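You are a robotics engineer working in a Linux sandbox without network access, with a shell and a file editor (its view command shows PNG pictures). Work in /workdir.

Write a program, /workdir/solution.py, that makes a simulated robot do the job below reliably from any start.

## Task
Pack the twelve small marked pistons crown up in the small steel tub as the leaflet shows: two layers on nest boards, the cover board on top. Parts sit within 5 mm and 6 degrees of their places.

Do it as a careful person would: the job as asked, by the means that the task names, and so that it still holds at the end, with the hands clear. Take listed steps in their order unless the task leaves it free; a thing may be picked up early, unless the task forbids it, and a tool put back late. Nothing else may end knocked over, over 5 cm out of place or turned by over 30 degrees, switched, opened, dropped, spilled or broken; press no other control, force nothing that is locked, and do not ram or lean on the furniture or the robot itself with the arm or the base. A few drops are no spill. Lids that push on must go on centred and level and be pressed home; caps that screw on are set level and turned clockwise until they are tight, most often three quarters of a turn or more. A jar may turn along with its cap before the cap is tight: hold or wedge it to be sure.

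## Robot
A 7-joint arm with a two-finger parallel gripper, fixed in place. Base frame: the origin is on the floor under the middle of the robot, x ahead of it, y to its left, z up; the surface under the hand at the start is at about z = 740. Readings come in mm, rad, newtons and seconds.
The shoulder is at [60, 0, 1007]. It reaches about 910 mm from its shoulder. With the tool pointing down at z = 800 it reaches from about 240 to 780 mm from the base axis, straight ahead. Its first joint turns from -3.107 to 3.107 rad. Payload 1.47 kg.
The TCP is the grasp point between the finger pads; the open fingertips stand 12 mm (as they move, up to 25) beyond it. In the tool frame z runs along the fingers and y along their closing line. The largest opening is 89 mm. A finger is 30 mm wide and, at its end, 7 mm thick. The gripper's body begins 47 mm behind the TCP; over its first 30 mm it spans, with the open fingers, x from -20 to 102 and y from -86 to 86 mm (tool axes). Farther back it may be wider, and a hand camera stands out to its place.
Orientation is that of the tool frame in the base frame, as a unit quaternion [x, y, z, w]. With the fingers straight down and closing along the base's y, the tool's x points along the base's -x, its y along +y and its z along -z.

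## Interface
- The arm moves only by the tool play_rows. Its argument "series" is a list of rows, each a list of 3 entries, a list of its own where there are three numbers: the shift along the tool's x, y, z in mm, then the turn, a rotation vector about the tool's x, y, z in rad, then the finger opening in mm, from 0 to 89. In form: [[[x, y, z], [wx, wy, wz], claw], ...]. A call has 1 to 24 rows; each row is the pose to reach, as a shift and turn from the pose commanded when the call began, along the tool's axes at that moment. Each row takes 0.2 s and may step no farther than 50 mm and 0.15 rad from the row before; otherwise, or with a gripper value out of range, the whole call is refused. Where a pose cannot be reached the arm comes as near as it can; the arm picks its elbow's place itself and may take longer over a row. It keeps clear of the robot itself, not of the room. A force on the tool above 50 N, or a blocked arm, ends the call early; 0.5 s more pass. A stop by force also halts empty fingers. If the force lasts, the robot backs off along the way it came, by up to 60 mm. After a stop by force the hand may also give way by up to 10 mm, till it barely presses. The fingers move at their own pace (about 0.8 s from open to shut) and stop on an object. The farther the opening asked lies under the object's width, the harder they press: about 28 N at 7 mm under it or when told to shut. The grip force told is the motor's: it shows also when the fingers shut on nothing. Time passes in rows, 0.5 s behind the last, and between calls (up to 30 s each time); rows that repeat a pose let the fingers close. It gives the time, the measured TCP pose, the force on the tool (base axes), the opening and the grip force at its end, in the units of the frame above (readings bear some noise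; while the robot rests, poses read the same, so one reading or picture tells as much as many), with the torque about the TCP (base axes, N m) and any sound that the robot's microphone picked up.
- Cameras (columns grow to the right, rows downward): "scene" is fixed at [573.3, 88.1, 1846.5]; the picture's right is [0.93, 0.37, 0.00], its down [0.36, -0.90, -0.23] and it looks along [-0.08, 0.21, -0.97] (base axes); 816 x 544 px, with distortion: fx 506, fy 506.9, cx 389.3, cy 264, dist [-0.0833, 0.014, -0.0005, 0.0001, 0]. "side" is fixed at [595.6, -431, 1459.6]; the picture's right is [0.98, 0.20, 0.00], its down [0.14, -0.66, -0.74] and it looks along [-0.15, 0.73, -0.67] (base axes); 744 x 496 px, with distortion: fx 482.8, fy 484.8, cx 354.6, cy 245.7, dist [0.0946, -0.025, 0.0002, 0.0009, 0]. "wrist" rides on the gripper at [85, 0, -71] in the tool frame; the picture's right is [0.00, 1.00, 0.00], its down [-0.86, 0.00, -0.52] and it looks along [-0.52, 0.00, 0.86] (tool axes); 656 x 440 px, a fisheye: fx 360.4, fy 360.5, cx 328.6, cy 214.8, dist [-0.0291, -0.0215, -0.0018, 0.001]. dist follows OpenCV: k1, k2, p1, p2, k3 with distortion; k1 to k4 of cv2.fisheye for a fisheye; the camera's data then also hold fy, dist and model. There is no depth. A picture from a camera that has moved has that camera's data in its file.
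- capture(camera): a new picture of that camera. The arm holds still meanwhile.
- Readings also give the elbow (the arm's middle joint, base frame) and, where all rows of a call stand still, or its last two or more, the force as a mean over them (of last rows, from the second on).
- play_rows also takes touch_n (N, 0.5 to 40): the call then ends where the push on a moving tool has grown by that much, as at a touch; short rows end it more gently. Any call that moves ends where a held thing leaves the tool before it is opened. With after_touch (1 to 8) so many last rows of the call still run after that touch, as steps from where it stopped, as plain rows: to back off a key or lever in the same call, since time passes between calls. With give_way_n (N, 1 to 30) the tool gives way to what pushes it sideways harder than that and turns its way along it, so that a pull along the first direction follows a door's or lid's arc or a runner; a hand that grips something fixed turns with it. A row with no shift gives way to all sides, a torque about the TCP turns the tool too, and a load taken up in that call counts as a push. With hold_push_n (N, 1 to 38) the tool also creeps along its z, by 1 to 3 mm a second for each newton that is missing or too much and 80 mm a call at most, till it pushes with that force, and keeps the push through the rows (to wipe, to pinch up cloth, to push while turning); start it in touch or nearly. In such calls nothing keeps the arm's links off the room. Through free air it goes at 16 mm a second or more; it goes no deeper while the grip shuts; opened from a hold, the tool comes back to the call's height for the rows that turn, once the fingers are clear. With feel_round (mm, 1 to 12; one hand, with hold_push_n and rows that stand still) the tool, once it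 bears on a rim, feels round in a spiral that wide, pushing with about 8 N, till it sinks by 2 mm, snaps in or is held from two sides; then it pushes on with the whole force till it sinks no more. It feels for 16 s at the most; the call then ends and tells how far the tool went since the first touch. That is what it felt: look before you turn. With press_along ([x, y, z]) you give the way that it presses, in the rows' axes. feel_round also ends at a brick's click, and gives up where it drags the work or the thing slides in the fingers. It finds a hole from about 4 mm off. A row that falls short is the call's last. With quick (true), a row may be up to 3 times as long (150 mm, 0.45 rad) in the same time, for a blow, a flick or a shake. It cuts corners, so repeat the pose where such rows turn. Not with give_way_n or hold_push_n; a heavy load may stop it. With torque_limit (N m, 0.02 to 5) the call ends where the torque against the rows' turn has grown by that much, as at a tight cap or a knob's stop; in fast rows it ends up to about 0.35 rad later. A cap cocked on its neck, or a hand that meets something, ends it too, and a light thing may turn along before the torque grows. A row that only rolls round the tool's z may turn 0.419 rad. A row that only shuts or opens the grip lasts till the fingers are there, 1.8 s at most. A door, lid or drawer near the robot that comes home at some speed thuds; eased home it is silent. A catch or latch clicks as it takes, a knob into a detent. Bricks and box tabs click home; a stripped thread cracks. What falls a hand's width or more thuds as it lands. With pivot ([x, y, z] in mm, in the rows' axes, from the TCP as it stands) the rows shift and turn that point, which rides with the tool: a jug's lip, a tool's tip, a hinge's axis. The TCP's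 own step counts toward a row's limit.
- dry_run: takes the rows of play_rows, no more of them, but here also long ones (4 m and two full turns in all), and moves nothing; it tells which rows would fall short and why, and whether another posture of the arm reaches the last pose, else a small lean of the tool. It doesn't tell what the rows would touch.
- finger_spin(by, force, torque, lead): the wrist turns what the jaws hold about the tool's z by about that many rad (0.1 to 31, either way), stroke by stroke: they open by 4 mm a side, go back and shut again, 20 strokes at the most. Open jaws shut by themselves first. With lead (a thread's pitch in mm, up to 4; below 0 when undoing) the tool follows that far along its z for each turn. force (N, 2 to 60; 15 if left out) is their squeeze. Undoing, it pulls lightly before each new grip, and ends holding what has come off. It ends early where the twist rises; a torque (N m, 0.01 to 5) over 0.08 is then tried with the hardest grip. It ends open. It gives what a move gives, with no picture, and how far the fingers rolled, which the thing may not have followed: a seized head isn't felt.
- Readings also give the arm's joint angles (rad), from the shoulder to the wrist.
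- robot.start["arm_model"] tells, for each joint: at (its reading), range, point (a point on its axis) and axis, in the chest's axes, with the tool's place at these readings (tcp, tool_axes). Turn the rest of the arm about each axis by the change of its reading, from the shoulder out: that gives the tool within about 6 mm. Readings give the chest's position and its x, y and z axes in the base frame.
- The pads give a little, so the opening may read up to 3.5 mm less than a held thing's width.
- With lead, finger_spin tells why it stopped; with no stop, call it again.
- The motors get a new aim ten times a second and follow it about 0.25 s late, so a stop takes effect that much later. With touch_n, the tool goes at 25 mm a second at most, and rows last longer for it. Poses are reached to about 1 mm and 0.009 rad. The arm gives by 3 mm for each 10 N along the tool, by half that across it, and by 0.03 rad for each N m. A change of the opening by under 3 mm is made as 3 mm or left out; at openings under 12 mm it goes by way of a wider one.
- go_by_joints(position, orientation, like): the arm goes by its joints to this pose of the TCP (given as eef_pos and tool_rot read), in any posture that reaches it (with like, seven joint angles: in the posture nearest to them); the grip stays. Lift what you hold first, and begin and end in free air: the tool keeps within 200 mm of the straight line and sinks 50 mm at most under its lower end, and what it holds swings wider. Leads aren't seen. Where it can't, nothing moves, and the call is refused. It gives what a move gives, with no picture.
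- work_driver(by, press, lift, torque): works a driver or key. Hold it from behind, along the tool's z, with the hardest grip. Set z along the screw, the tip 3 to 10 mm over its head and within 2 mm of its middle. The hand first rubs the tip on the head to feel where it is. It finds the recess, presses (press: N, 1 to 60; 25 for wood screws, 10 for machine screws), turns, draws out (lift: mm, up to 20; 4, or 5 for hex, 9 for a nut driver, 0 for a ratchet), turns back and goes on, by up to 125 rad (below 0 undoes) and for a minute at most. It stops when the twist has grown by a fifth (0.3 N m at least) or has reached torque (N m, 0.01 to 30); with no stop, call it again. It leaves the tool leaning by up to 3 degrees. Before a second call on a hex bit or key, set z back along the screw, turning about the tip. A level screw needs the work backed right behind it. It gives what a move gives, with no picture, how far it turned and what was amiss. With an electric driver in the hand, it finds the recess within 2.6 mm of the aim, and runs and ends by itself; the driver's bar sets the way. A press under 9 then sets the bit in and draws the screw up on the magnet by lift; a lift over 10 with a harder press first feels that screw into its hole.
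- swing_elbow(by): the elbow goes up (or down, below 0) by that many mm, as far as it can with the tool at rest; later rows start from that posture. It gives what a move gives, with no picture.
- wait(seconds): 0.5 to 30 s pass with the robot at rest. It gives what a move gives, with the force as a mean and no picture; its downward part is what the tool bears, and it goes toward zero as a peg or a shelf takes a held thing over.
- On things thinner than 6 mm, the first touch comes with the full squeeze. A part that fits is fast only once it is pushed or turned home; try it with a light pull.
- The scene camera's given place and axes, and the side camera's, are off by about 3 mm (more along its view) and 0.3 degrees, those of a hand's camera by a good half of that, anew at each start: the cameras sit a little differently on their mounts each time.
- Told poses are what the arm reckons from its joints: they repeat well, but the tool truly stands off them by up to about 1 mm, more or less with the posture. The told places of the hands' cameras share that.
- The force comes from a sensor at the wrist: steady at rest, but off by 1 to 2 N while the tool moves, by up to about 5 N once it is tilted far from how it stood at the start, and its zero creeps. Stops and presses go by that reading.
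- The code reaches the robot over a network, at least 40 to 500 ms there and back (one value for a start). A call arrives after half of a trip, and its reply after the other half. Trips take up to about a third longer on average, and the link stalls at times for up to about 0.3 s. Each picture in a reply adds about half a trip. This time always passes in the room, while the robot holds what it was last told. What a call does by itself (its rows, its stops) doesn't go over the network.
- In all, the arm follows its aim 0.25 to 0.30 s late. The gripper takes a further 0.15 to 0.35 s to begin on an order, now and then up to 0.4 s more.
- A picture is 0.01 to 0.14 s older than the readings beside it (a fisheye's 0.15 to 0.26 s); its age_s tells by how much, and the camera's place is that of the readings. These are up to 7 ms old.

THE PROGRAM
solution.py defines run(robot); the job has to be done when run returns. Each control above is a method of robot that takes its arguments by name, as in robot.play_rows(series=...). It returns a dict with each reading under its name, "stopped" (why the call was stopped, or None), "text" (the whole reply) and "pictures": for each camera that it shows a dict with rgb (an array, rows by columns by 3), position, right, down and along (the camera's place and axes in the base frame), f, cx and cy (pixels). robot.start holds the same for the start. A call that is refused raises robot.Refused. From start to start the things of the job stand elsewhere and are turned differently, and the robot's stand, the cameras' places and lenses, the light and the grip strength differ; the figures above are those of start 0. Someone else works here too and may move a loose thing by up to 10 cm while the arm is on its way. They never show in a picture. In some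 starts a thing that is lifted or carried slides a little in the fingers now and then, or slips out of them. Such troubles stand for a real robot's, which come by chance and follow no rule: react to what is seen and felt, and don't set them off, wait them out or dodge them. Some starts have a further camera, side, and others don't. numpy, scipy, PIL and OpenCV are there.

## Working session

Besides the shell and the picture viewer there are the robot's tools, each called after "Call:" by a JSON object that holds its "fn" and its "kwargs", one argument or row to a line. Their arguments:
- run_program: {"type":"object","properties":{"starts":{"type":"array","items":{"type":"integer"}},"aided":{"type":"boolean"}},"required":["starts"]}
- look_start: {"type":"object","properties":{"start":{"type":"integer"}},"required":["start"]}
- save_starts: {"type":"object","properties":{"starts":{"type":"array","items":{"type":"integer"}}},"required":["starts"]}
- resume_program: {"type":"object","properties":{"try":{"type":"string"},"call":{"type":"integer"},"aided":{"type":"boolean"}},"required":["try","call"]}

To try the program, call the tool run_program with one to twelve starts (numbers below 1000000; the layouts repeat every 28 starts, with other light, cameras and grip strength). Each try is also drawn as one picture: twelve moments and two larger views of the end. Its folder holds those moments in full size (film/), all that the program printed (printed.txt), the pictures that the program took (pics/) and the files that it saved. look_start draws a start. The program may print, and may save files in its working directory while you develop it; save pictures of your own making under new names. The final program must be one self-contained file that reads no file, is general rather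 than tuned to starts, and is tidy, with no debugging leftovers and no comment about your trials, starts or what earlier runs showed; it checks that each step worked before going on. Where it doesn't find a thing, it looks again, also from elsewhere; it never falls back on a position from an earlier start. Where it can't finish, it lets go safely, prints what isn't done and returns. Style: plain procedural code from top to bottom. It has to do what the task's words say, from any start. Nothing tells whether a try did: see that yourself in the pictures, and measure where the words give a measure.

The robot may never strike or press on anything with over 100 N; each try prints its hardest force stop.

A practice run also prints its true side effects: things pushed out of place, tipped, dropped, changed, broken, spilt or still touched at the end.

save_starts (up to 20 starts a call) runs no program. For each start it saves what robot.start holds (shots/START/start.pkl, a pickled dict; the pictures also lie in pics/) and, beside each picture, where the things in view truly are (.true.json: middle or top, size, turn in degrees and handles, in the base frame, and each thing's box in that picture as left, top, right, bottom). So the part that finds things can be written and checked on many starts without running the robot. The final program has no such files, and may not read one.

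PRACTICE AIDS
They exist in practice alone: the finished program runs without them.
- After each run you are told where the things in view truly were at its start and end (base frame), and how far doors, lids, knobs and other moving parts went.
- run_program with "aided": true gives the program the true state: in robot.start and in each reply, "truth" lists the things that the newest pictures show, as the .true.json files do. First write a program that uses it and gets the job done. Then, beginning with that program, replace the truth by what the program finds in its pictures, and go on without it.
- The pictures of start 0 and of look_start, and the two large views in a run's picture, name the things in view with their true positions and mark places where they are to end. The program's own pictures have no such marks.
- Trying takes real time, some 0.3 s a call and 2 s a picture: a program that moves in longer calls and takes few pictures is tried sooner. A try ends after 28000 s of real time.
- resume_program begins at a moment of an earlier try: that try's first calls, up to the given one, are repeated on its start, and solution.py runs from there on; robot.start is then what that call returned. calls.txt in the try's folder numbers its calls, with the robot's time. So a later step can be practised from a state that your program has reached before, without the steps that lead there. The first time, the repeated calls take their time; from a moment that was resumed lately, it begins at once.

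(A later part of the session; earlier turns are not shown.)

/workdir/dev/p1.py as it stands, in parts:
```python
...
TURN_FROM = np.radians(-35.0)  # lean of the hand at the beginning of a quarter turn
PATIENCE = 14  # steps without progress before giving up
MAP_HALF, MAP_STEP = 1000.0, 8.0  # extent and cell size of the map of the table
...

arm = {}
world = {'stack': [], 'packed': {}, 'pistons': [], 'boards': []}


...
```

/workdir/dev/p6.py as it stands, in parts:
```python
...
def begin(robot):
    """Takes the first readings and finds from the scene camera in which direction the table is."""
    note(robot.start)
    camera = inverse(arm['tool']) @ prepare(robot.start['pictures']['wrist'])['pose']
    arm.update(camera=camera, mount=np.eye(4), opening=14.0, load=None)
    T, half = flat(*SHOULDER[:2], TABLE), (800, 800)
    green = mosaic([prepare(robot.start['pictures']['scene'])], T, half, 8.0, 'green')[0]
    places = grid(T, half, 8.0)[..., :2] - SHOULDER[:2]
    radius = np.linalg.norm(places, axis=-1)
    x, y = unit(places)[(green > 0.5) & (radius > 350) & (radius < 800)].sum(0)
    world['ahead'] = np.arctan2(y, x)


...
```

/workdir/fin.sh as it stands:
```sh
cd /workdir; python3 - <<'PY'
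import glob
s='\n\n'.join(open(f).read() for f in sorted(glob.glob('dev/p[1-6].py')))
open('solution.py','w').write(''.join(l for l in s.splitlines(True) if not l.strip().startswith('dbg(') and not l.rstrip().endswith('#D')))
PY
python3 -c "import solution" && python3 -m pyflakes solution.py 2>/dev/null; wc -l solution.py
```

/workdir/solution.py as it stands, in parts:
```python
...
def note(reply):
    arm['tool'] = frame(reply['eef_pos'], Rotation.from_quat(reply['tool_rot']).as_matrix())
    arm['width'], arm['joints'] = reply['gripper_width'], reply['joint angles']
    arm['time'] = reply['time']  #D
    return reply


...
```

Call:
{"fn": "run_program", "kwargs": {
  "starts": [80,82,83,84,85,87,88]
}}

```text
start 80: the program ran to its end; ended at 1136 s after 548 calls; force stops 0; side effects: none; picture: runs/031_start80/film.png
truly, at the start (base frame, mm): 
truly, at the end (base frame, mm): small steel tub middle [609.0, 407.0, 794.0], turned -42.0 degrees; nest board middle [610.0, 406.0, 762.0], turned -42.0 degrees; small marked piston middle [576.0, 491.0, 819.0], turned -143.0 degrees; small marked piston middle [644.0, 321.0, 770.0], turned 46.0 degrees; small marked piston middle [584.0, 376.0, 770.0], turned -58.0 degrees; small marked piston middle [644.0, 320.0, 819.0], turned -54.0 degrees; small marked piston middle [521.0, 429.0, 819.0], turned 140.0 degrees; small marked piston middle [697.0, 382.0, 819.0], turned -121.0 degrees; nest board middle [609.0, 406.0, 811.0], turned 138.0 degrees; small marked piston middle [522.0, 431.0, 770.0], turned 108.0 degrees; small marked piston middle [582.0, 375.0, 819.0], turned -28.0 degrees; small marked piston middle [577.0, 491.0, 770.0], turned 11.0 degrees; small marked piston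 middle [636.0, 437.0, 770.0], turned -49.0 degrees; small marked piston middle [637.0, 435.0, 819.0], turned -110.0 degrees; small marked piston middle [698.0, 381.0, 770.0], turned 143.0 degrees; cover board middle [610.0, 407.0, 856.0], turned -42.0 degrees
Looking again: the piston has slid in the fingers
Looking again: a move was stopped: test drop
Looking again: the fingers shut to 40.0 mm instead of 52.0 mm
Looking again: a move was stopped: test drop
All twelve pistons are packed and the cover board is on.

start 82: the program ran to its end; ended at 1240 s after 544 calls; force stops 0; side effects: none; picture: runs/031_start82/film.png
truly, at the start (base frame, mm): 
truly, at the end (base frame, mm): small steel tub middle [656.0, 332.0, 794.0], turned -57.0 degrees; nest board middle [655.0, 333.0, 762.0], turned 123.0 degrees; small marked piston middle [689.0, 356.0, 770.0], turned -123.0 degrees; small marked piston middle [646.0, 425.0, 819.0], turned -11.0 degrees; small marked piston middle [622.0, 312.0, 770.0], turned 24.0 degrees; small marked piston middle [665.0, 242.0, 819.0], turned -38.0 degrees; small marked piston middle [578.0, 381.0, 819.0], turned -57.0 degrees; small marked piston middle [734.0, 286.0, 819.0], turned -149.0 degrees; nest board middle [656.0, 333.0, 811.0], turned -58.0 degrees; small marked piston middle [734.0, 287.0, 770.0], turned 64.0 degrees; small marked piston middle [622.0, 312.0, 819.0], turned -65.0 degrees; small marked piston middle [646.0, 426.0, 770.0], turned 9.0 degrees; small marked piston middle [665.0, 242.0, 770.0], turned -146.0 degrees; small marked piston middle [691.0, 356.0, 819.0], turned -143.0 degrees; small marked piston middle [577.0, 380.0, 770.0], turned 16.0 degrees; cover board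 middle [656.0, 332.0, 856.0], turned -57.0 degrees
Looking again: a move was stopped: test drop
Looking again: a move was stopped: test drop
All twelve pistons are packed and the cover board is on.

start 83: the program ran to its end; ended at 1305 s after 600 calls; force stops 0; side effects: none; picture: runs/031_start83/film.png
truly, at the start (base frame, mm): 
truly, at the end (base frame, mm): small steel tub middle [550.0, 454.0, 794.0], turned 48.0 degrees; nest board middle [551.0, 455.0, 762.0], turned -132.0 degrees; small marked piston middle [528.0, 366.0, 770.0], turned 25.0 degrees; small marked piston middle [636.0, 490.0, 770.0], turned -129.0 degrees; small marked piston middle [581.0, 428.0, 770.0], turned 102.0 degrees; small marked piston middle [635.0, 490.0, 819.0], turned 39.0 degrees; small marked piston middle [526.0, 368.0, 819.0], turned 63.0 degrees; small marked piston middle [574.0, 544.0, 819.0], turned -112.0 degrees; nest board middle [551.0, 455.0, 811.0], turned -132.0 degrees; small marked piston middle [519.0, 483.0, 770.0], turned 129.0 degrees; small marked piston middle [582.0, 427.0, 819.0], turned -28.0 degrees; small marked piston middle [465.0, 421.0, 770.0], turned -140.0 degrees; small marked piston middle [466.0, 421.0, 819.0], turned -158.0 degrees; small marked piston middle [521.0, 483.0, 819.0], turned 146.0 degrees; small marked piston middle [575.0, 544.0, 770.0], turned -48.0 degrees; cover board middle [550.0, 455.0, 856.0], turned 49.0 degrees
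Looking again: a move was stopped: stopped in row 5: the held thing left the tool; the commanded pose is now the measured one
Looking again: a move was stopped: stopped in row 6: the held thing left the tool; the commanded pose is now the measured one
Looking again: a move was stopped: test drop
Looking again: a move was stopped: stopped in row 12: the held thing left the tool; the commanded pose is now the measured one
Looking again: a move was stopped: stopped in row 6: the held thing left the tool; the commanded pose is now the measured one
Looking again: a move was stopped: test drop
All twelve pistons are packed and the cover board is on.

start 84: the program ran to its end; ended at 1327 s after 571 calls; force stops 0; side effects: none; picture: runs/031_start84/film.png
truly, at the start (base frame, mm): 
truly, at the end (base frame, mm): small steel tub middle [539.0, 464.0, 794.0], turned -52.0 degrees; nest board middle [539.0, 465.0, 762.0], turned -52.0 degrees; small marked piston middle [521.0, 555.0, 770.0], turned 107.0 degrees; small marked piston middle [555.0, 376.0, 770.0], turned -32.0 degrees; small marked piston middle [506.0, 439.0, 770.0], turned 29.0 degrees; small marked piston middle [574.0, 489.0, 819.0], turned 34.0 degrees; small marked piston middle [522.0, 555.0, 819.0], turned 121.0 degrees; small marked piston middle [623.0, 424.0, 819.0], turned -173.0 degrees; nest board middle [540.0, 464.0, 811.0], turned 127.0 degrees; small marked piston middle [572.0, 490.0, 770.0], turned -61.0 degrees; small marked piston middle [508.0, 439.0, 819.0], turned -74.0 degrees; small marked piston middle [457.0, 505.0, 770.0], turned -103.0 degrees; small marked piston middle [457.0, 504.0, 819.0], turned -141.0 degrees; small marked piston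 middle [558.0, 374.0, 819.0], turned 174.0 degrees; small marked piston middle [621.0, 424.0, 770.0], turned 24.0 degrees; cover board middle [539.0, 464.0, 856.0], turned -52.0 degrees
Looking again: the piston has slid in the fingers
Looking again: a move was stopped: test drop
Looking again: the fingers shut to 39.6 mm instead of 52.0 mm
Looking again: the load has left the fingers
Looking again: a move was stopped: test drop
All twelve pistons are packed and the cover board is on.

start 85: the program ran to its end; ended at 1197 s after 493 calls; force stops 0; side effects: none; picture: runs/031_start85/film.png
truly, at the start (base frame, mm): small steel tub middle [589.0, 397.0, 794.0], turned -43.0 degrees; nest board middle [409.0, 626.0, 758.0], turned -140.0 degrees; small marked piston middle [169.0, 555.0, 763.0], turned -49.0 degrees; small marked piston middle [226.0, 497.0, 763.0], turned 6.0 degrees; small marked piston middle [310.0, 444.0, 763.0], turned 31.0 degrees; small marked piston middle [101.0, 500.0, 763.0], turned 103.0 degrees; small marked piston middle [175.0, 423.0, 763.0], turned 137.0 degrees; small marked piston middle [227.0, 348.0, 763.0], turned -167.0 degrees; nest board middle [799.0, 217.0, 758.0], turned 27.0 degrees; small marked piston middle [584.0, 155.0, 763.0], turned 43.0 degrees; small marked piston middle [671.0, 47.0, 763.0], turned 101.0 degrees; small marked piston middle [742.0, 1.0, 763.0], turned 146.0 degrees; small marked piston middle [512.0, 77.0, 763.0], turned 76.0 degrees; small marked piston middle [580.0, 18.0, 763.0], turned -136.0 degrees; small marked piston middle [637.0, -80.0, 763.0], turned 71.0 degrees; cover board middle [429.0, 247.0, 754.0], turned -45.0 degrees
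truly, at the end (base frame, mm): small steel tub middle [589.0, 397.0, 794.0], turned -43.0 degrees; nest board middle [589.0, 397.0, 762.0], turned 137.0 degrees; small marked piston middle [677.0, 373.0, 770.0], turned -63.0 degrees; small marked piston middle [617.0, 426.0, 770.0], turned -22.0 degrees; small marked piston middle [560.0, 367.0, 770.0], turned 4.0 degrees; small marked piston middle [619.0, 311.0, 819.0], turned -3.0 degrees; small marked piston middle [501.0, 425.0, 819.0], turned 108.0 degrees; small marked piston middle [676.0, 371.0, 819.0], turned -138.0 degrees; nest board middle [588.0, 397.0, 811.0], turned -44.0 degrees; small marked piston middle [621.0, 312.0, 770.0], turned -30.0 degrees; small marked piston middle [561.0, 367.0, 819.0], turned -104.0 degrees; small marked piston middle [557.0, 483.0, 770.0], turned 148.0 degrees; small marked piston middle [558.0, 484.0, 819.0], turned 107.0 degrees; small marked piston middle [617.0, 427.0, 819.0], turned 96.0 degrees; small marked piston middle [500.0, 424.0, 770.0], turned 132.0 degrees; cover board middle [590.0, 397.0, 856.0], turned -43.0 degrees
Looking again: a move was stopped: test drop
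Looking again: the fingers shut to 40.0 mm instead of 52.0 mm
Looking again: a move was stopped: test drop
All twelve pistons are packed and the cover board is on.

start 87: the program ran to its end; ended at 1228 s after 536 calls; force stops 0; side effects: none; picture: runs/031_start87/film.png
truly, at the start (base frame, mm): 
truly, at the end (base frame, mm): small steel tub middle [506.0, 430.0, 794.0], turned -43.0 degrees; nest board middle [507.0, 430.0, 811.0], turned 136.0 degrees; small marked piston middle [595.0, 405.0, 770.0], turned -36.0 degrees; small marked piston middle [536.0, 458.0, 770.0], turned -13.0 degrees; small marked piston middle [476.0, 516.0, 770.0], turned -162.0 degrees; small marked piston middle [536.0, 461.0, 819.0], turned 95.0 degrees; small marked piston middle [475.0, 516.0, 819.0], turned 102.0 degrees; small marked piston middle [596.0, 403.0, 819.0], turned -128.0 degrees; nest board middle [507.0, 430.0, 762.0], turned -43.0 degrees; small marked piston middle [480.0, 398.0, 770.0], turned -63.0 degrees; small marked piston middle [479.0, 401.0, 819.0], turned -76.0 degrees; small marked piston middle [420.0, 457.0, 770.0], turned -107.0 degrees; small marked piston middle [418.0, 456.0, 819.0], turned 147.0 degrees; small marked piston middle [539.0, 343.0, 819.0], turned -121.0 degrees; small marked piston middle [540.0, 344.0, 770.0], turned 171.0 degrees; cover board middle [507.0, 433.0, 856.0], turned -43.0 degrees
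Looking again: a move was stopped: test drop
Looking again: the fingers met something on their way down
Looking again: a move was stopped: test drop
All twelve pistons are packed and the cover board is on.

start 88: the program ran to its end; ended at 1448 s after 681 calls; force stops 0; side effects: none; picture: runs/031_start88/film.png
truly, at the start (base frame, mm): 
truly, at the end (base frame, mm): small steel tub middle [570.0, 451.0, 794.0], turned -127.0 degrees; nest board middle [570.0, 452.0, 762.0], turned 53.0 degrees; small marked piston middle [539.0, 474.0, 819.0], turned 135.0 degrees; small marked piston middle [554.0, 362.0, 770.0], turned -115.0 degrees; small marked piston middle [602.0, 428.0, 770.0], turned -83.0 degrees; small marked piston middle [556.0, 361.0, 819.0], turned 41.0 degrees; small marked piston middle [653.0, 491.0, 819.0], turned 99.0 degrees; small marked piston middle [586.0, 541.0, 819.0], turned -93.0 degrees; nest board middle [572.0, 451.0, 811.0], turned 54.0 degrees; small marked piston middle [488.0, 410.0, 770.0], turned -123.0 degrees; small marked piston middle [604.0, 427.0, 819.0], turned -47.0 degrees; small marked piston middle [653.0, 493.0, 770.0], turned -88.0 degrees; small marked piston middle [537.0, 476.0, 770.0], turned 158.0 degrees; small marked piston middle [490.0, 410.0, 819.0], turned -132.0 degrees; small marked piston middle [584.0, 542.0, 770.0], turned -142.0 degrees; cover board middle [570.0, 451.0, 856.0], turned -127.0 degrees
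Looking again: the fingers shut to 0.0 mm instead of 6.0 mm
Looking again: a move was stopped: stopped in row 5: the held thing left the tool; the commanded pose is now the measured one
Looking again: a move was stopped: stopped in row 9: the held thing left the tool; the commanded pose is now the measured one
Looking again: the arm fell short of a pose
Looking again: a move was stopped: stopped in row 8: the held thing left the tool; the commanded pose is now the measured one
Looking again: a move was stopped: test drop
While letting go: the load has left the fingers
Looking again: a move was stopped: test drop
All twelve pistons are packed and the cover board is on.
```

```bash
cd /workdir; grep -H "out of reach\|REFUSED" runs/029_*/trace.txt runs/03*/trace.txt runs/021_*/trace.txt | sed 's/runs.//; s/.trace.txt//; s/out of reach, approached as far as the arm can//' | cut -c1-330; for r in 030_start83 031_start88; do t=$(grep "fell short" runs/$r/log.txt | cut -d' ' -f2); grep -B4 " t$t " runs/$r/trace.txt | cut -c1-250; done
```

```text
029_start77:134 play pack_piston>come_down>glide t386.3 [487.3, 434.6, 935.0] h136 l19 w51.6 F[0.4, -0.8, -0.8] e[336.0, 30.0, 1113.0] n5 miss[53.8, -38.1, 7.4] [': row 2 (row 2: joint 1 at its end (1 is at the shoulder); short by 23.0 mm and 0.105 rad)']
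030_start80:REFUSED ['take_stock', 'survey', 'look_down', 'go_elbow_up'] it found no way there; nothing moved [0]
030_start80:REFUSED ['take_stock', 'survey', 'look_down', 'go_elbow_up'] it found no way there; nothing moved [0]
030_start83:560 play pack_piston>carry_low>glide t1238.2 [698.0, 281.1, 795.2] h-61 l0 w51.9 F[-0.6, 0.8, -2.1] e[356.0, 28.0, 1026.0] n8 miss[-5.0, -29.6, -0.4] [': row 8 (row 8: joint 1 at its end (1 is at the shoulder); short by 30.0 mm and 0.035 rad)']
030_start83:REFUSED ['take_stock', 'survey', 'look_down', 'go_elbow_up'] it found no way there; nothing moved [0]
030_start83:REFUSED ['take_stock', 'survey', 'look_down', 'go_elbow_up'] it found no way there; nothing moved [0]
030_start83:REFUSED ['take_stock', 'survey', 'look_down', 'go_elbow_up'] it found no way there; nothing moved [0]
030_start88:REFUSED ['take_stock', 'survey', 'look_down', 'go_elbow_up'] it found no way there; nothing moved [0]
030_start88:REFUSED ['take_stock', 'survey', 'look_down', 'go_elbow_up'] it found no way there; nothing moved [0]
030_start88:REFUSED ['take_stock', 'survey', 'look_down', 'go_elbow_up'] it found no way there; nothing moved [0]
031_start83:REFUSED ['take_stock', 'retrieve_board', 'look_down', 'go_elbow_up'] it found no way there; nothing moved [0]
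031_start83:REFUSED ['take_stock', 'retrieve_board', 'look_down', 'go_elbow_up'] it found no way there; nothing moved [0]
031_start88:176 play pack_piston>carry_low>glide t399.9 [748.5, 350.4, 844.0] h55 l32 w52.0 F[0.7, -0.4, -1.3] e[355.0, 27.0, 1032.0] n13 miss[1.7, -8.9, -2.0] [': row 13 (row 13: joint 1 at its end (1 is at the shoulder); short by 6.0 mm and 0.017 rad)']
031_start88:178 play pack_piston>aim_at_pocket>travel>glide t401.3 [746.5, 351.8, 886.4] h54 l32 w52.0 F[0.2, 0.3, -1.3] e[354.0, 29.0, 1044.0] n9 miss[144.5, -54.0, -34.9] [': row 2 (row 2: joint 1 at its end (1 is at the shoulder); short by 9.0 mm and 0.0 rad)']
021_start76:REFUSED ['inspect_tub', 'look_into_tub', 'look_down', 'go_elbow_up'] it found no way there; nothing moved [0]
021_start76:REFUSED ['inspect_tub', 'look_into_tub', 'look_down', 'go_elbow_up'] it found no way there; nothing moved [0]
021_start76:REFUSED ['inspect_tub', 'look_into_tub', 'look_down', 'go_elbow_up'] it found no way there; nothing moved [0]
021_start76:REFUSED ['inspect_tub', 'look_into_tub', 'look_down', 'go_elbow_up'] it found no way there; nothing moved [0]
556 play pack_piston>take_piston>take>come_down>glide t1227.4 [658.1, 33.8, 897.6] h-63 l-0 w68.6 F[0.0, 1.0, -0.3] e[253.0, -63.0, 1225.0] n3 miss[-0.8, 0.4, 0.6]
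557 play pack_piston>take_piston>take>come_down>glide t1230.8 [659.4, 33.4, 829.6] h-63 l-0 w68.6 F[-0.6, 0.5, -0.4] e[272.0, -76.0, 1202.0] n3 miss[0.5, 0.0, -0.1]
558 play pack_piston>take_piston>take>feel_down t1233.4 [659.2, 33.0, 780.0] h-63 l0 w68.6 F[-0.2, 0.8, -0.3] e[286.0, -81.0, 1183.0] n10 miss[0.3, -0.4, 0.3]
559 play pack_piston>take_piston>take>grasp>set_fingers t1234.9 [659.2, 32.8, 779.6] h-63 l0 w51.9 F[0.0, 0.8, 0.0] e[286.0, -81.0, 1183.0] n1 miss[0.0, -0.2, -0.4]
560 play pack_piston>carry_low>glide t1238.2 [698.0, 281.1, 795.2] h-61 l0 w51.9 F[-0.6, 0.8, -2.1] e[356.0, 28.0, 1026.0] n8 miss[-5.0, -29.6, -0.4] ['out of reach, approached as far as the arm can: row 8 (row 8: joint 1 at its end (1 is at the shou
174 play pack_piston>take_piston>take>feel_down t392.7 [591.1, -85.7, 781.9] h24 l32 w69.2 F[0.3, 0.3, -0.1] e[196.0, -127.0, 1239.0] n11 miss[0.1, 0.7, 0.2]
175 play pack_piston>take_piston>take>grasp>set_fingers t394.1 [591.2, -86.0, 782.0] h24 l32 w52.0 F[0.5, 0.2, 0.0] e[195.0, -129.0, 1239.0] n1 miss[0.1, -0.3, 0.1]
176 play pack_piston>carry_low>glide t399.9 [748.5, 350.4, 844.0] h55 l32 w52.0 F[0.7, -0.4, -1.3] e[355.0, 27.0, 1032.0] n13 miss[1.7, -8.9, -2.0] ['out of reach, approached as far as the arm can: row 13 (row 13: joint 1 at its end (1 is at the shou
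177 capt pack_piston>look
178 play pack_piston>aim_at_pocket>travel>glide t401.3 [746.5, 351.8, 886.4] h54 l32 w52.0 F[0.2, 0.3, -1.3] e[354.0, 29.0, 1044.0] n9 miss[144.5, -54.0, -34.9] ['out of reach, approached as far as the arm can: row 2 (row 2: joint 1 at its end (1 is 
```

```bash
cd /workdir && python3 - <<'E'
p='dev/p1.py'; s=open(p).read()
s=s.replace("PATIENCE = 14 ","PATIENCE = 22 ")
s=s.replace("""arm = {}
world = {'stack': [], 'packed': {}, 'pistons': [], 'boards': []}
""","""arm = {}  # the hand's pose, opening and load, and how its camera sits
world = {}  # what has been seen of the table and the things
""")
open(p,'w').write(s)
p='dev/p6.py'; s=open(p).read()
s=s.replace("""    note(robot.start)
    camera = inverse""","""    note(robot.start)
    world.clear()
    world.update(stack=[], packed={}, pistons=[], boards=[])
    camera = inverse""")
open(p,'w').write(s)
E
sh fin.sh; python3 dev/lint.py | grep -v shadows; awk 'length>120' solution.py; grep -n "dbg\|#D\|open(\|truth\|pickle" solution.py; sed -n '/^def label_contrast/,/^# -* measuring things/p' solution.py
```

```text
1741 solution.py
unused top []
patch UNDEFINED {'keys'}
play UNDEFINED {'options'}
glide UNDEFINED {'options'}
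def label_contrast(views, tub):
    """How much whiter the middle of each long outer wall is than the rest of it; None where no view shows it."""
    found = []
    for side in (-1, 1):
        wall = tub @ frame([0, side * (TUB_INSIDE[1] + 2), -54], turn([np.pi / 2, 0, 0]))
        values = []
        for view in views:
            ray = unit(carry(inverse(tub), view['pose'][:3, 3]) - [0, side * TUB_OUTSIDE[1], -54])
            light, seen = patch(view, wall, (100, 36), 2.0, 'light', 'seen')
            if side * ray[1] > 0.22 and seen[:, 30:-30].mean() > 0.9:
                values.append(np.percentile(light[:, 30:-30], 85) / np.median(light[seen > 0.5]))
        found.append(max(values, default=None))
    return found


def end_score(view, T, half):
    """For each place on a plane patch, how well a grey disc of a piston's size with a clear edge fits there."""
    step = 1.5
    rgb, colour, seen = patch(view, T, half, step, 'rgb', 'colour', 'seen')
    red = np.log(cv2.GaussianBlur(rgb[..., 0], (0, 0), 0.8) + 10)
    blue = np.log(cv2.GaussianBlur(rgb[..., 2], (0, 0), 0.8) + 10)
    bright = np.where(colour > 0.5, np.minimum(red, blue), (red + blue) / 2).astype(np.float32)
    gx, gy = cv2.Sobel(bright, -1, 1, 0) / 8, cv2.Sobel(bright, -1, 0, 1) / 8
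    weight = seen / np.sqrt(gx ** 2 + gy ** 2 + 0.03 ** 2)
    x, y = np.moveaxis(grid(np.eye(4), (30, 30), step)[..., :2], -1, 0)
    r = np.hypot(x, y) + 1e-6
    ring, disc = np.exp(-((r - RADIUS + 0.3) / 1.1) ** 2), r < RADIUS - 2
    lighter = -(cv2.filter2D(gx * weight, -1, ring * x / r) + cv2.filter2D(gy * weight, -1, ring * y / r))
    either = (cv2.filter2D((gx ** 2 - gy ** 2) * weight ** 2, -1, ring * (x ** 2 - y ** 2) / r ** 2)
              + cv2.filter2D(2 * gx * gy * weight ** 2, -1, ring * 2 * x * y / r ** 2))
    grey = cv2.filter2D((1 - colour) * seen, -1, disc / disc.sum())
    return np.maximum(lighter, either) / ring.sum() * ramp(grey, 0.75, 0.95)


def end_kind(view, T):
    """A crown is an even grey ring round its bowl; the open end shows a dark hollow with bright bosses."""
    points = np.array([circle(radius, HEIGHT / 2, 48)[:, :3] for radius in (17.5, 19.0, 20.5)])
    ring = np.log(sample(view['light'], project(view, carry(T, points))).mean(0) + 3)
    return 'up' if np.linalg.norm(np.fft.rfft(ring)[2:9]) / len(ring) < 0.135 else 'down'


def detect_standing(view, T, half, least=0.7):
    """Standing pistons whose middles lie near a plane patch."""
    score = end_score(view, shifted(T, HEIGHT / 2 * UP), half)
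    points = grid(T, half, 1.5)
    pistons = []
    while score.max() > 0.5:
        point = points[np.unravel_index(score.argmax(), score.shape)]
        score[np.linalg.norm(points - point, axis=-1) < 40] = 0
        kind = end_kind(view, flat(*point))
        pose, share = refine([view], flat(*point), END_OUTLINES[kind], STANDING, (3, 2, 2))
        if share > least and map_value('beyond', point[None])[0] < 25:
            pistons.append({'kind': kind, 'pose': pose, 'steepness': unit(eye(view, pose))[2]})
    return pistons


def hide_piston(view, T):
    hide(view, carry(T, np.vstack([circle(RADIUS, end * HEIGHT / 2, 24)[:, :3] for end in (1, -1)])))


def stray_rays(view, T, half, step):
    """Rays through a plane patch, weighted 1 where an unknown thing covers table or board and -1 where none does."""
    points, lens, rest = grid(T, half, step), view['pose'][:3, 3], copy_of(view)

    def level(z):
        return lens + (points - lens) * (z - lens[2]) / (T[2, 3] - lens[2])

    for thing in world['boards'] + world['pistons'] + list(world['packed'].values()):
        if thing['kind'] == 'cover':
            hide(rest, box_corners(thing['pose'] @ flat(*LABEL, 0), (40, 30), 0, 0))
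        elif thing['kind'] != 'nest':
            hide_piston(rest, thing['pose'])
    bare = patch(without_tub(rest), T, half, step, 'seen')[0] * (map_value('within', level(TABLE)) > 10)
    for board in world['stack'][-1:]:
        inside = [(np.abs(carry(inverse(board['pose']), level(z))[..., :2]) < BOARD - 3).all(-1)
                  for z in (RIM, board['pose'][2, 3])]
        bare = np.maximum(bare, patch(rest, T, half, step, 'seen')[0] * inside[0] * inside[1])
    colour, seen = patch(view, T, half, step, 'colour', 'seen')
    return points, unit(points - lens), bare * ramp(colour, 0.5, 0.1) - seen * ramp(colour, 0.5, 0.9)


def rays_meet(points, rays, middles, axes):
    """For each of the supposed pistons and each ray, whether the ray meets the piston."""
    slope, height = axes @ rays.T + 1e-6, axes @ points.T - (axes * middles).sum(1, keepdims=True)
    ahead = (points * rays).sum(1) - middles @ rays.T
    square = (points ** 2).sum(1) - 2 * middles @ points.T + (middles ** 2).sum(1, keepdims=True)
    centre, span = -height / slope, HEIGHT / 2 / np.abs(slope)
    t = np.clip((height * slope - ahead) / (1.0001 - slope ** 2), centre - span, centre + span)
    return square + t * (2 * ahead + t) - (height + t * slope) ** 2 < RADIUS ** 2


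def resting_height(axis):
    """How high a piston's middle is above its lowest point."""
    return HEIGHT / 2 * np.abs(axis[..., 2]) + RADIUS * np.hypot(axis[..., 0], axis[..., 1])


def fit_fallen(views, near):
    """The pose of a piston, however it lies, that best explains the grey round a point, and how well it does."""
    found = [stray_rays(view, flat(*near), (54, 54), 3.0) for view in views]
    points, rays, weights = (np.concatenate([f[k][f[2] != 0] for f in found]).astype(np.float32) for k in range(3))
    chance = np.random.default_rng(0)
    middles, axes = np.zeros((1, 3)), UP[None]
    for spread in 12.0 * 0.78 ** np.arange(13):
        parents = np.arange(500) % len(middles)
        middles = np.vstack([middles, middles[parents] + chance.normal(0, spread, (500, 3))])
        axes = np.vstack([axes, unit(axes[parents] + chance.normal(0, spread ** 1.5 / 16, (500, 3)))])
        middles[:, 2] = np.maximum(middles[:, 2], TABLE + resting_height(axes) - near[2])
        met = rays_meet(points - np.float32(near), rays, np.float32(middles), np.float32(axes))
        best = np.argsort(0.3 * middles[:, 2] - met @ weights)[:int(4 + 5 * spread)]
        middles, axes, met = middles[best], axes[best], met[best[0]]
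    x, y, z = axes[0] * np.sign(axes[0, 2] + 1e-9)
    pose = flat(*near + middles[0], np.arctan2(y, x)) @ frame(np.zeros(3), turn([0, np.arccos(min(z, 1.0)), 0]))
    return pose, weights[met].sum() / max(weights.clip(0).sum(), 150)


def detect_fallen(views, T, half, count):
    """Adds up to so many pistons that are not yet known and lie near a plane patch."""
    r = np.linalg.norm(grid(np.eye(4), (52, 52), 4.0), axis=-1)
    disc, ring = r < 21, (r > 40) & (r < 52)
    stray = np.float32(sum(stray_rays(view, T, half, 4.0)[2] for view in views))
    score = cv2.filter2D(stray, -1, disc / disc.sum()) - 2 * cv2.filter2D(stray.clip(0), -1, ring / ring.sum())
    points, wished = grid(T, half, 4.0), len(world['pistons']) + count
    for _ in range(count + 3):
        if score.max() < 0.4 or len(world['pistons']) >= wished:
            break
        point = points[np.unravel_index(score.argmax(), score.shape)]
        score[np.linalg.norm(points - point, axis=-1) < 45] = 0
        pose, quality = fit_fallen(sorted(views, key=lambda v: np.linalg.norm(v['pose'][:3, 3] - point))[:5], point)
        if quality > 0.7:
            world['pistons'].append({'kind': 'fallen', 'pose': pose})


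def fit_askew(views, kind, near):
    """The pose of a board, however it leans, that best explains the wood round a point, and how well it does."""
    face, gains = grid(np.eye(4), BOARD - 6, 13.0).reshape(-1, 3), []
    for view in views:
        stray = copy_of(view)
        for board in world['boards'] + world['stack'][-1:]:
            hide(stray, box_corners(board['pose'], BOARD, -THICKNESS['nest'], 0))
        gains.append(view['wood'] * (1.3 * view['seen'] + 0.7 * stray['seen']) - view['seen'])
    chance, poses = np.random.default_rng(0), np.array([[*near, 0.0, 0.0, 0.0]])
    for spread in 0.82 ** np.arange(20):
        changes = chance.normal(0, spread, (800, 6)) * [90, 90, 40, 1.0, 0.4, 0.4]
        poses = np.vstack([poses, poses[np.arange(800) % len(poses)] + changes])
        axes = Rotation.from_euler('zxy', poses[:, 3:]).as_matrix()
        poses[:, 2] = np.maximum(poses[:, 2], TABLE + np.abs(axes[:, 2, :2]) @ BOARD)
        points, score = poses[:, None, :3] + face @ axes.transpose(0, 2, 1), 0
        for view, gain in zip(views, gains):
            rays = view['pose'][:3, 3] - points
            size = np.abs(rays @ axes[:, :, 2:])[..., 0] / np.linalg.norm(rays, axis=-1) ** 3
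            score += (size * sample(gain, project(view, points))).sum(1)
        best = np.argsort(-score * (axes[:, 2, 2] > 0.3))[:int(4 + 60 * spread)]
        poses, pose = poses[best], frame(poses[best[0], :3], axes[best[0]])
    return refine(views, pose @ flat(0, 0, THICKNESS[kind] / 2), BOARD_OUTLINES[kind], ANYHOW, (10, 6, 4, 2, 2))


def map_table(views):
    """Stores for every place how far it lies within the table, and how far beyond it as seen from the robot."""
    T, half = flat(*SHOULDER[:2], TABLE), (MAP_HALF, MAP_HALF)
    table = (mosaic(views, T, half, MAP_STEP, 'green')[0] + mosaic(views, T, half, MAP_STEP, 'wood')[0]) > 0.5
    table = cv2.morphologyEx(table.astype(np.uint8), cv2.MORPH_OPEN, np.ones((3, 3), np.uint8))
    corners = (box_corners(world['tub'], TUB_OUTSIDE + 10, 0, 0)[:, :2] - SHOULDER[:2] + MAP_HALF) / MAP_STEP
    cv2.fillConvexPoly(table, cv2.convexHull(corners.astype(np.int32)), 1)
    outline = max(cv2.findContours(table, cv2.RETR_EXTERNAL, cv2.CHAIN_APPROX_NONE)[0], key=cv2.contourArea)
    table = cv2.fillPoly(np.zeros_like(table), [outline], 1)
    table = cv2.morphologyEx(table, cv2.MORPH_CLOSE, cv2.getStructuringElement(cv2.MORPH_ELLIPSE, (25, 25)))
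    world['within'] = cv2.distanceTransform(table, cv2.DIST_L2, 5) * MAP_STEP
    for cell in outline[:, 0]:
        cv2.line(table, (len(table) // 2,) * 2, cell.tolist(), 1, 3)
    world['beyond'] = cv2.distanceTransform(1 - table, cv2.DIST_L2, 5) * MAP_STEP


# ---------------------------------------------------------------- measuring things by their edges
```

```bash
cd /workdir && cp solution.py dev/final_032.txt && md5sum solution.py
```

```text
a3c706f5fd894037844c52647a788077  solution.py
```

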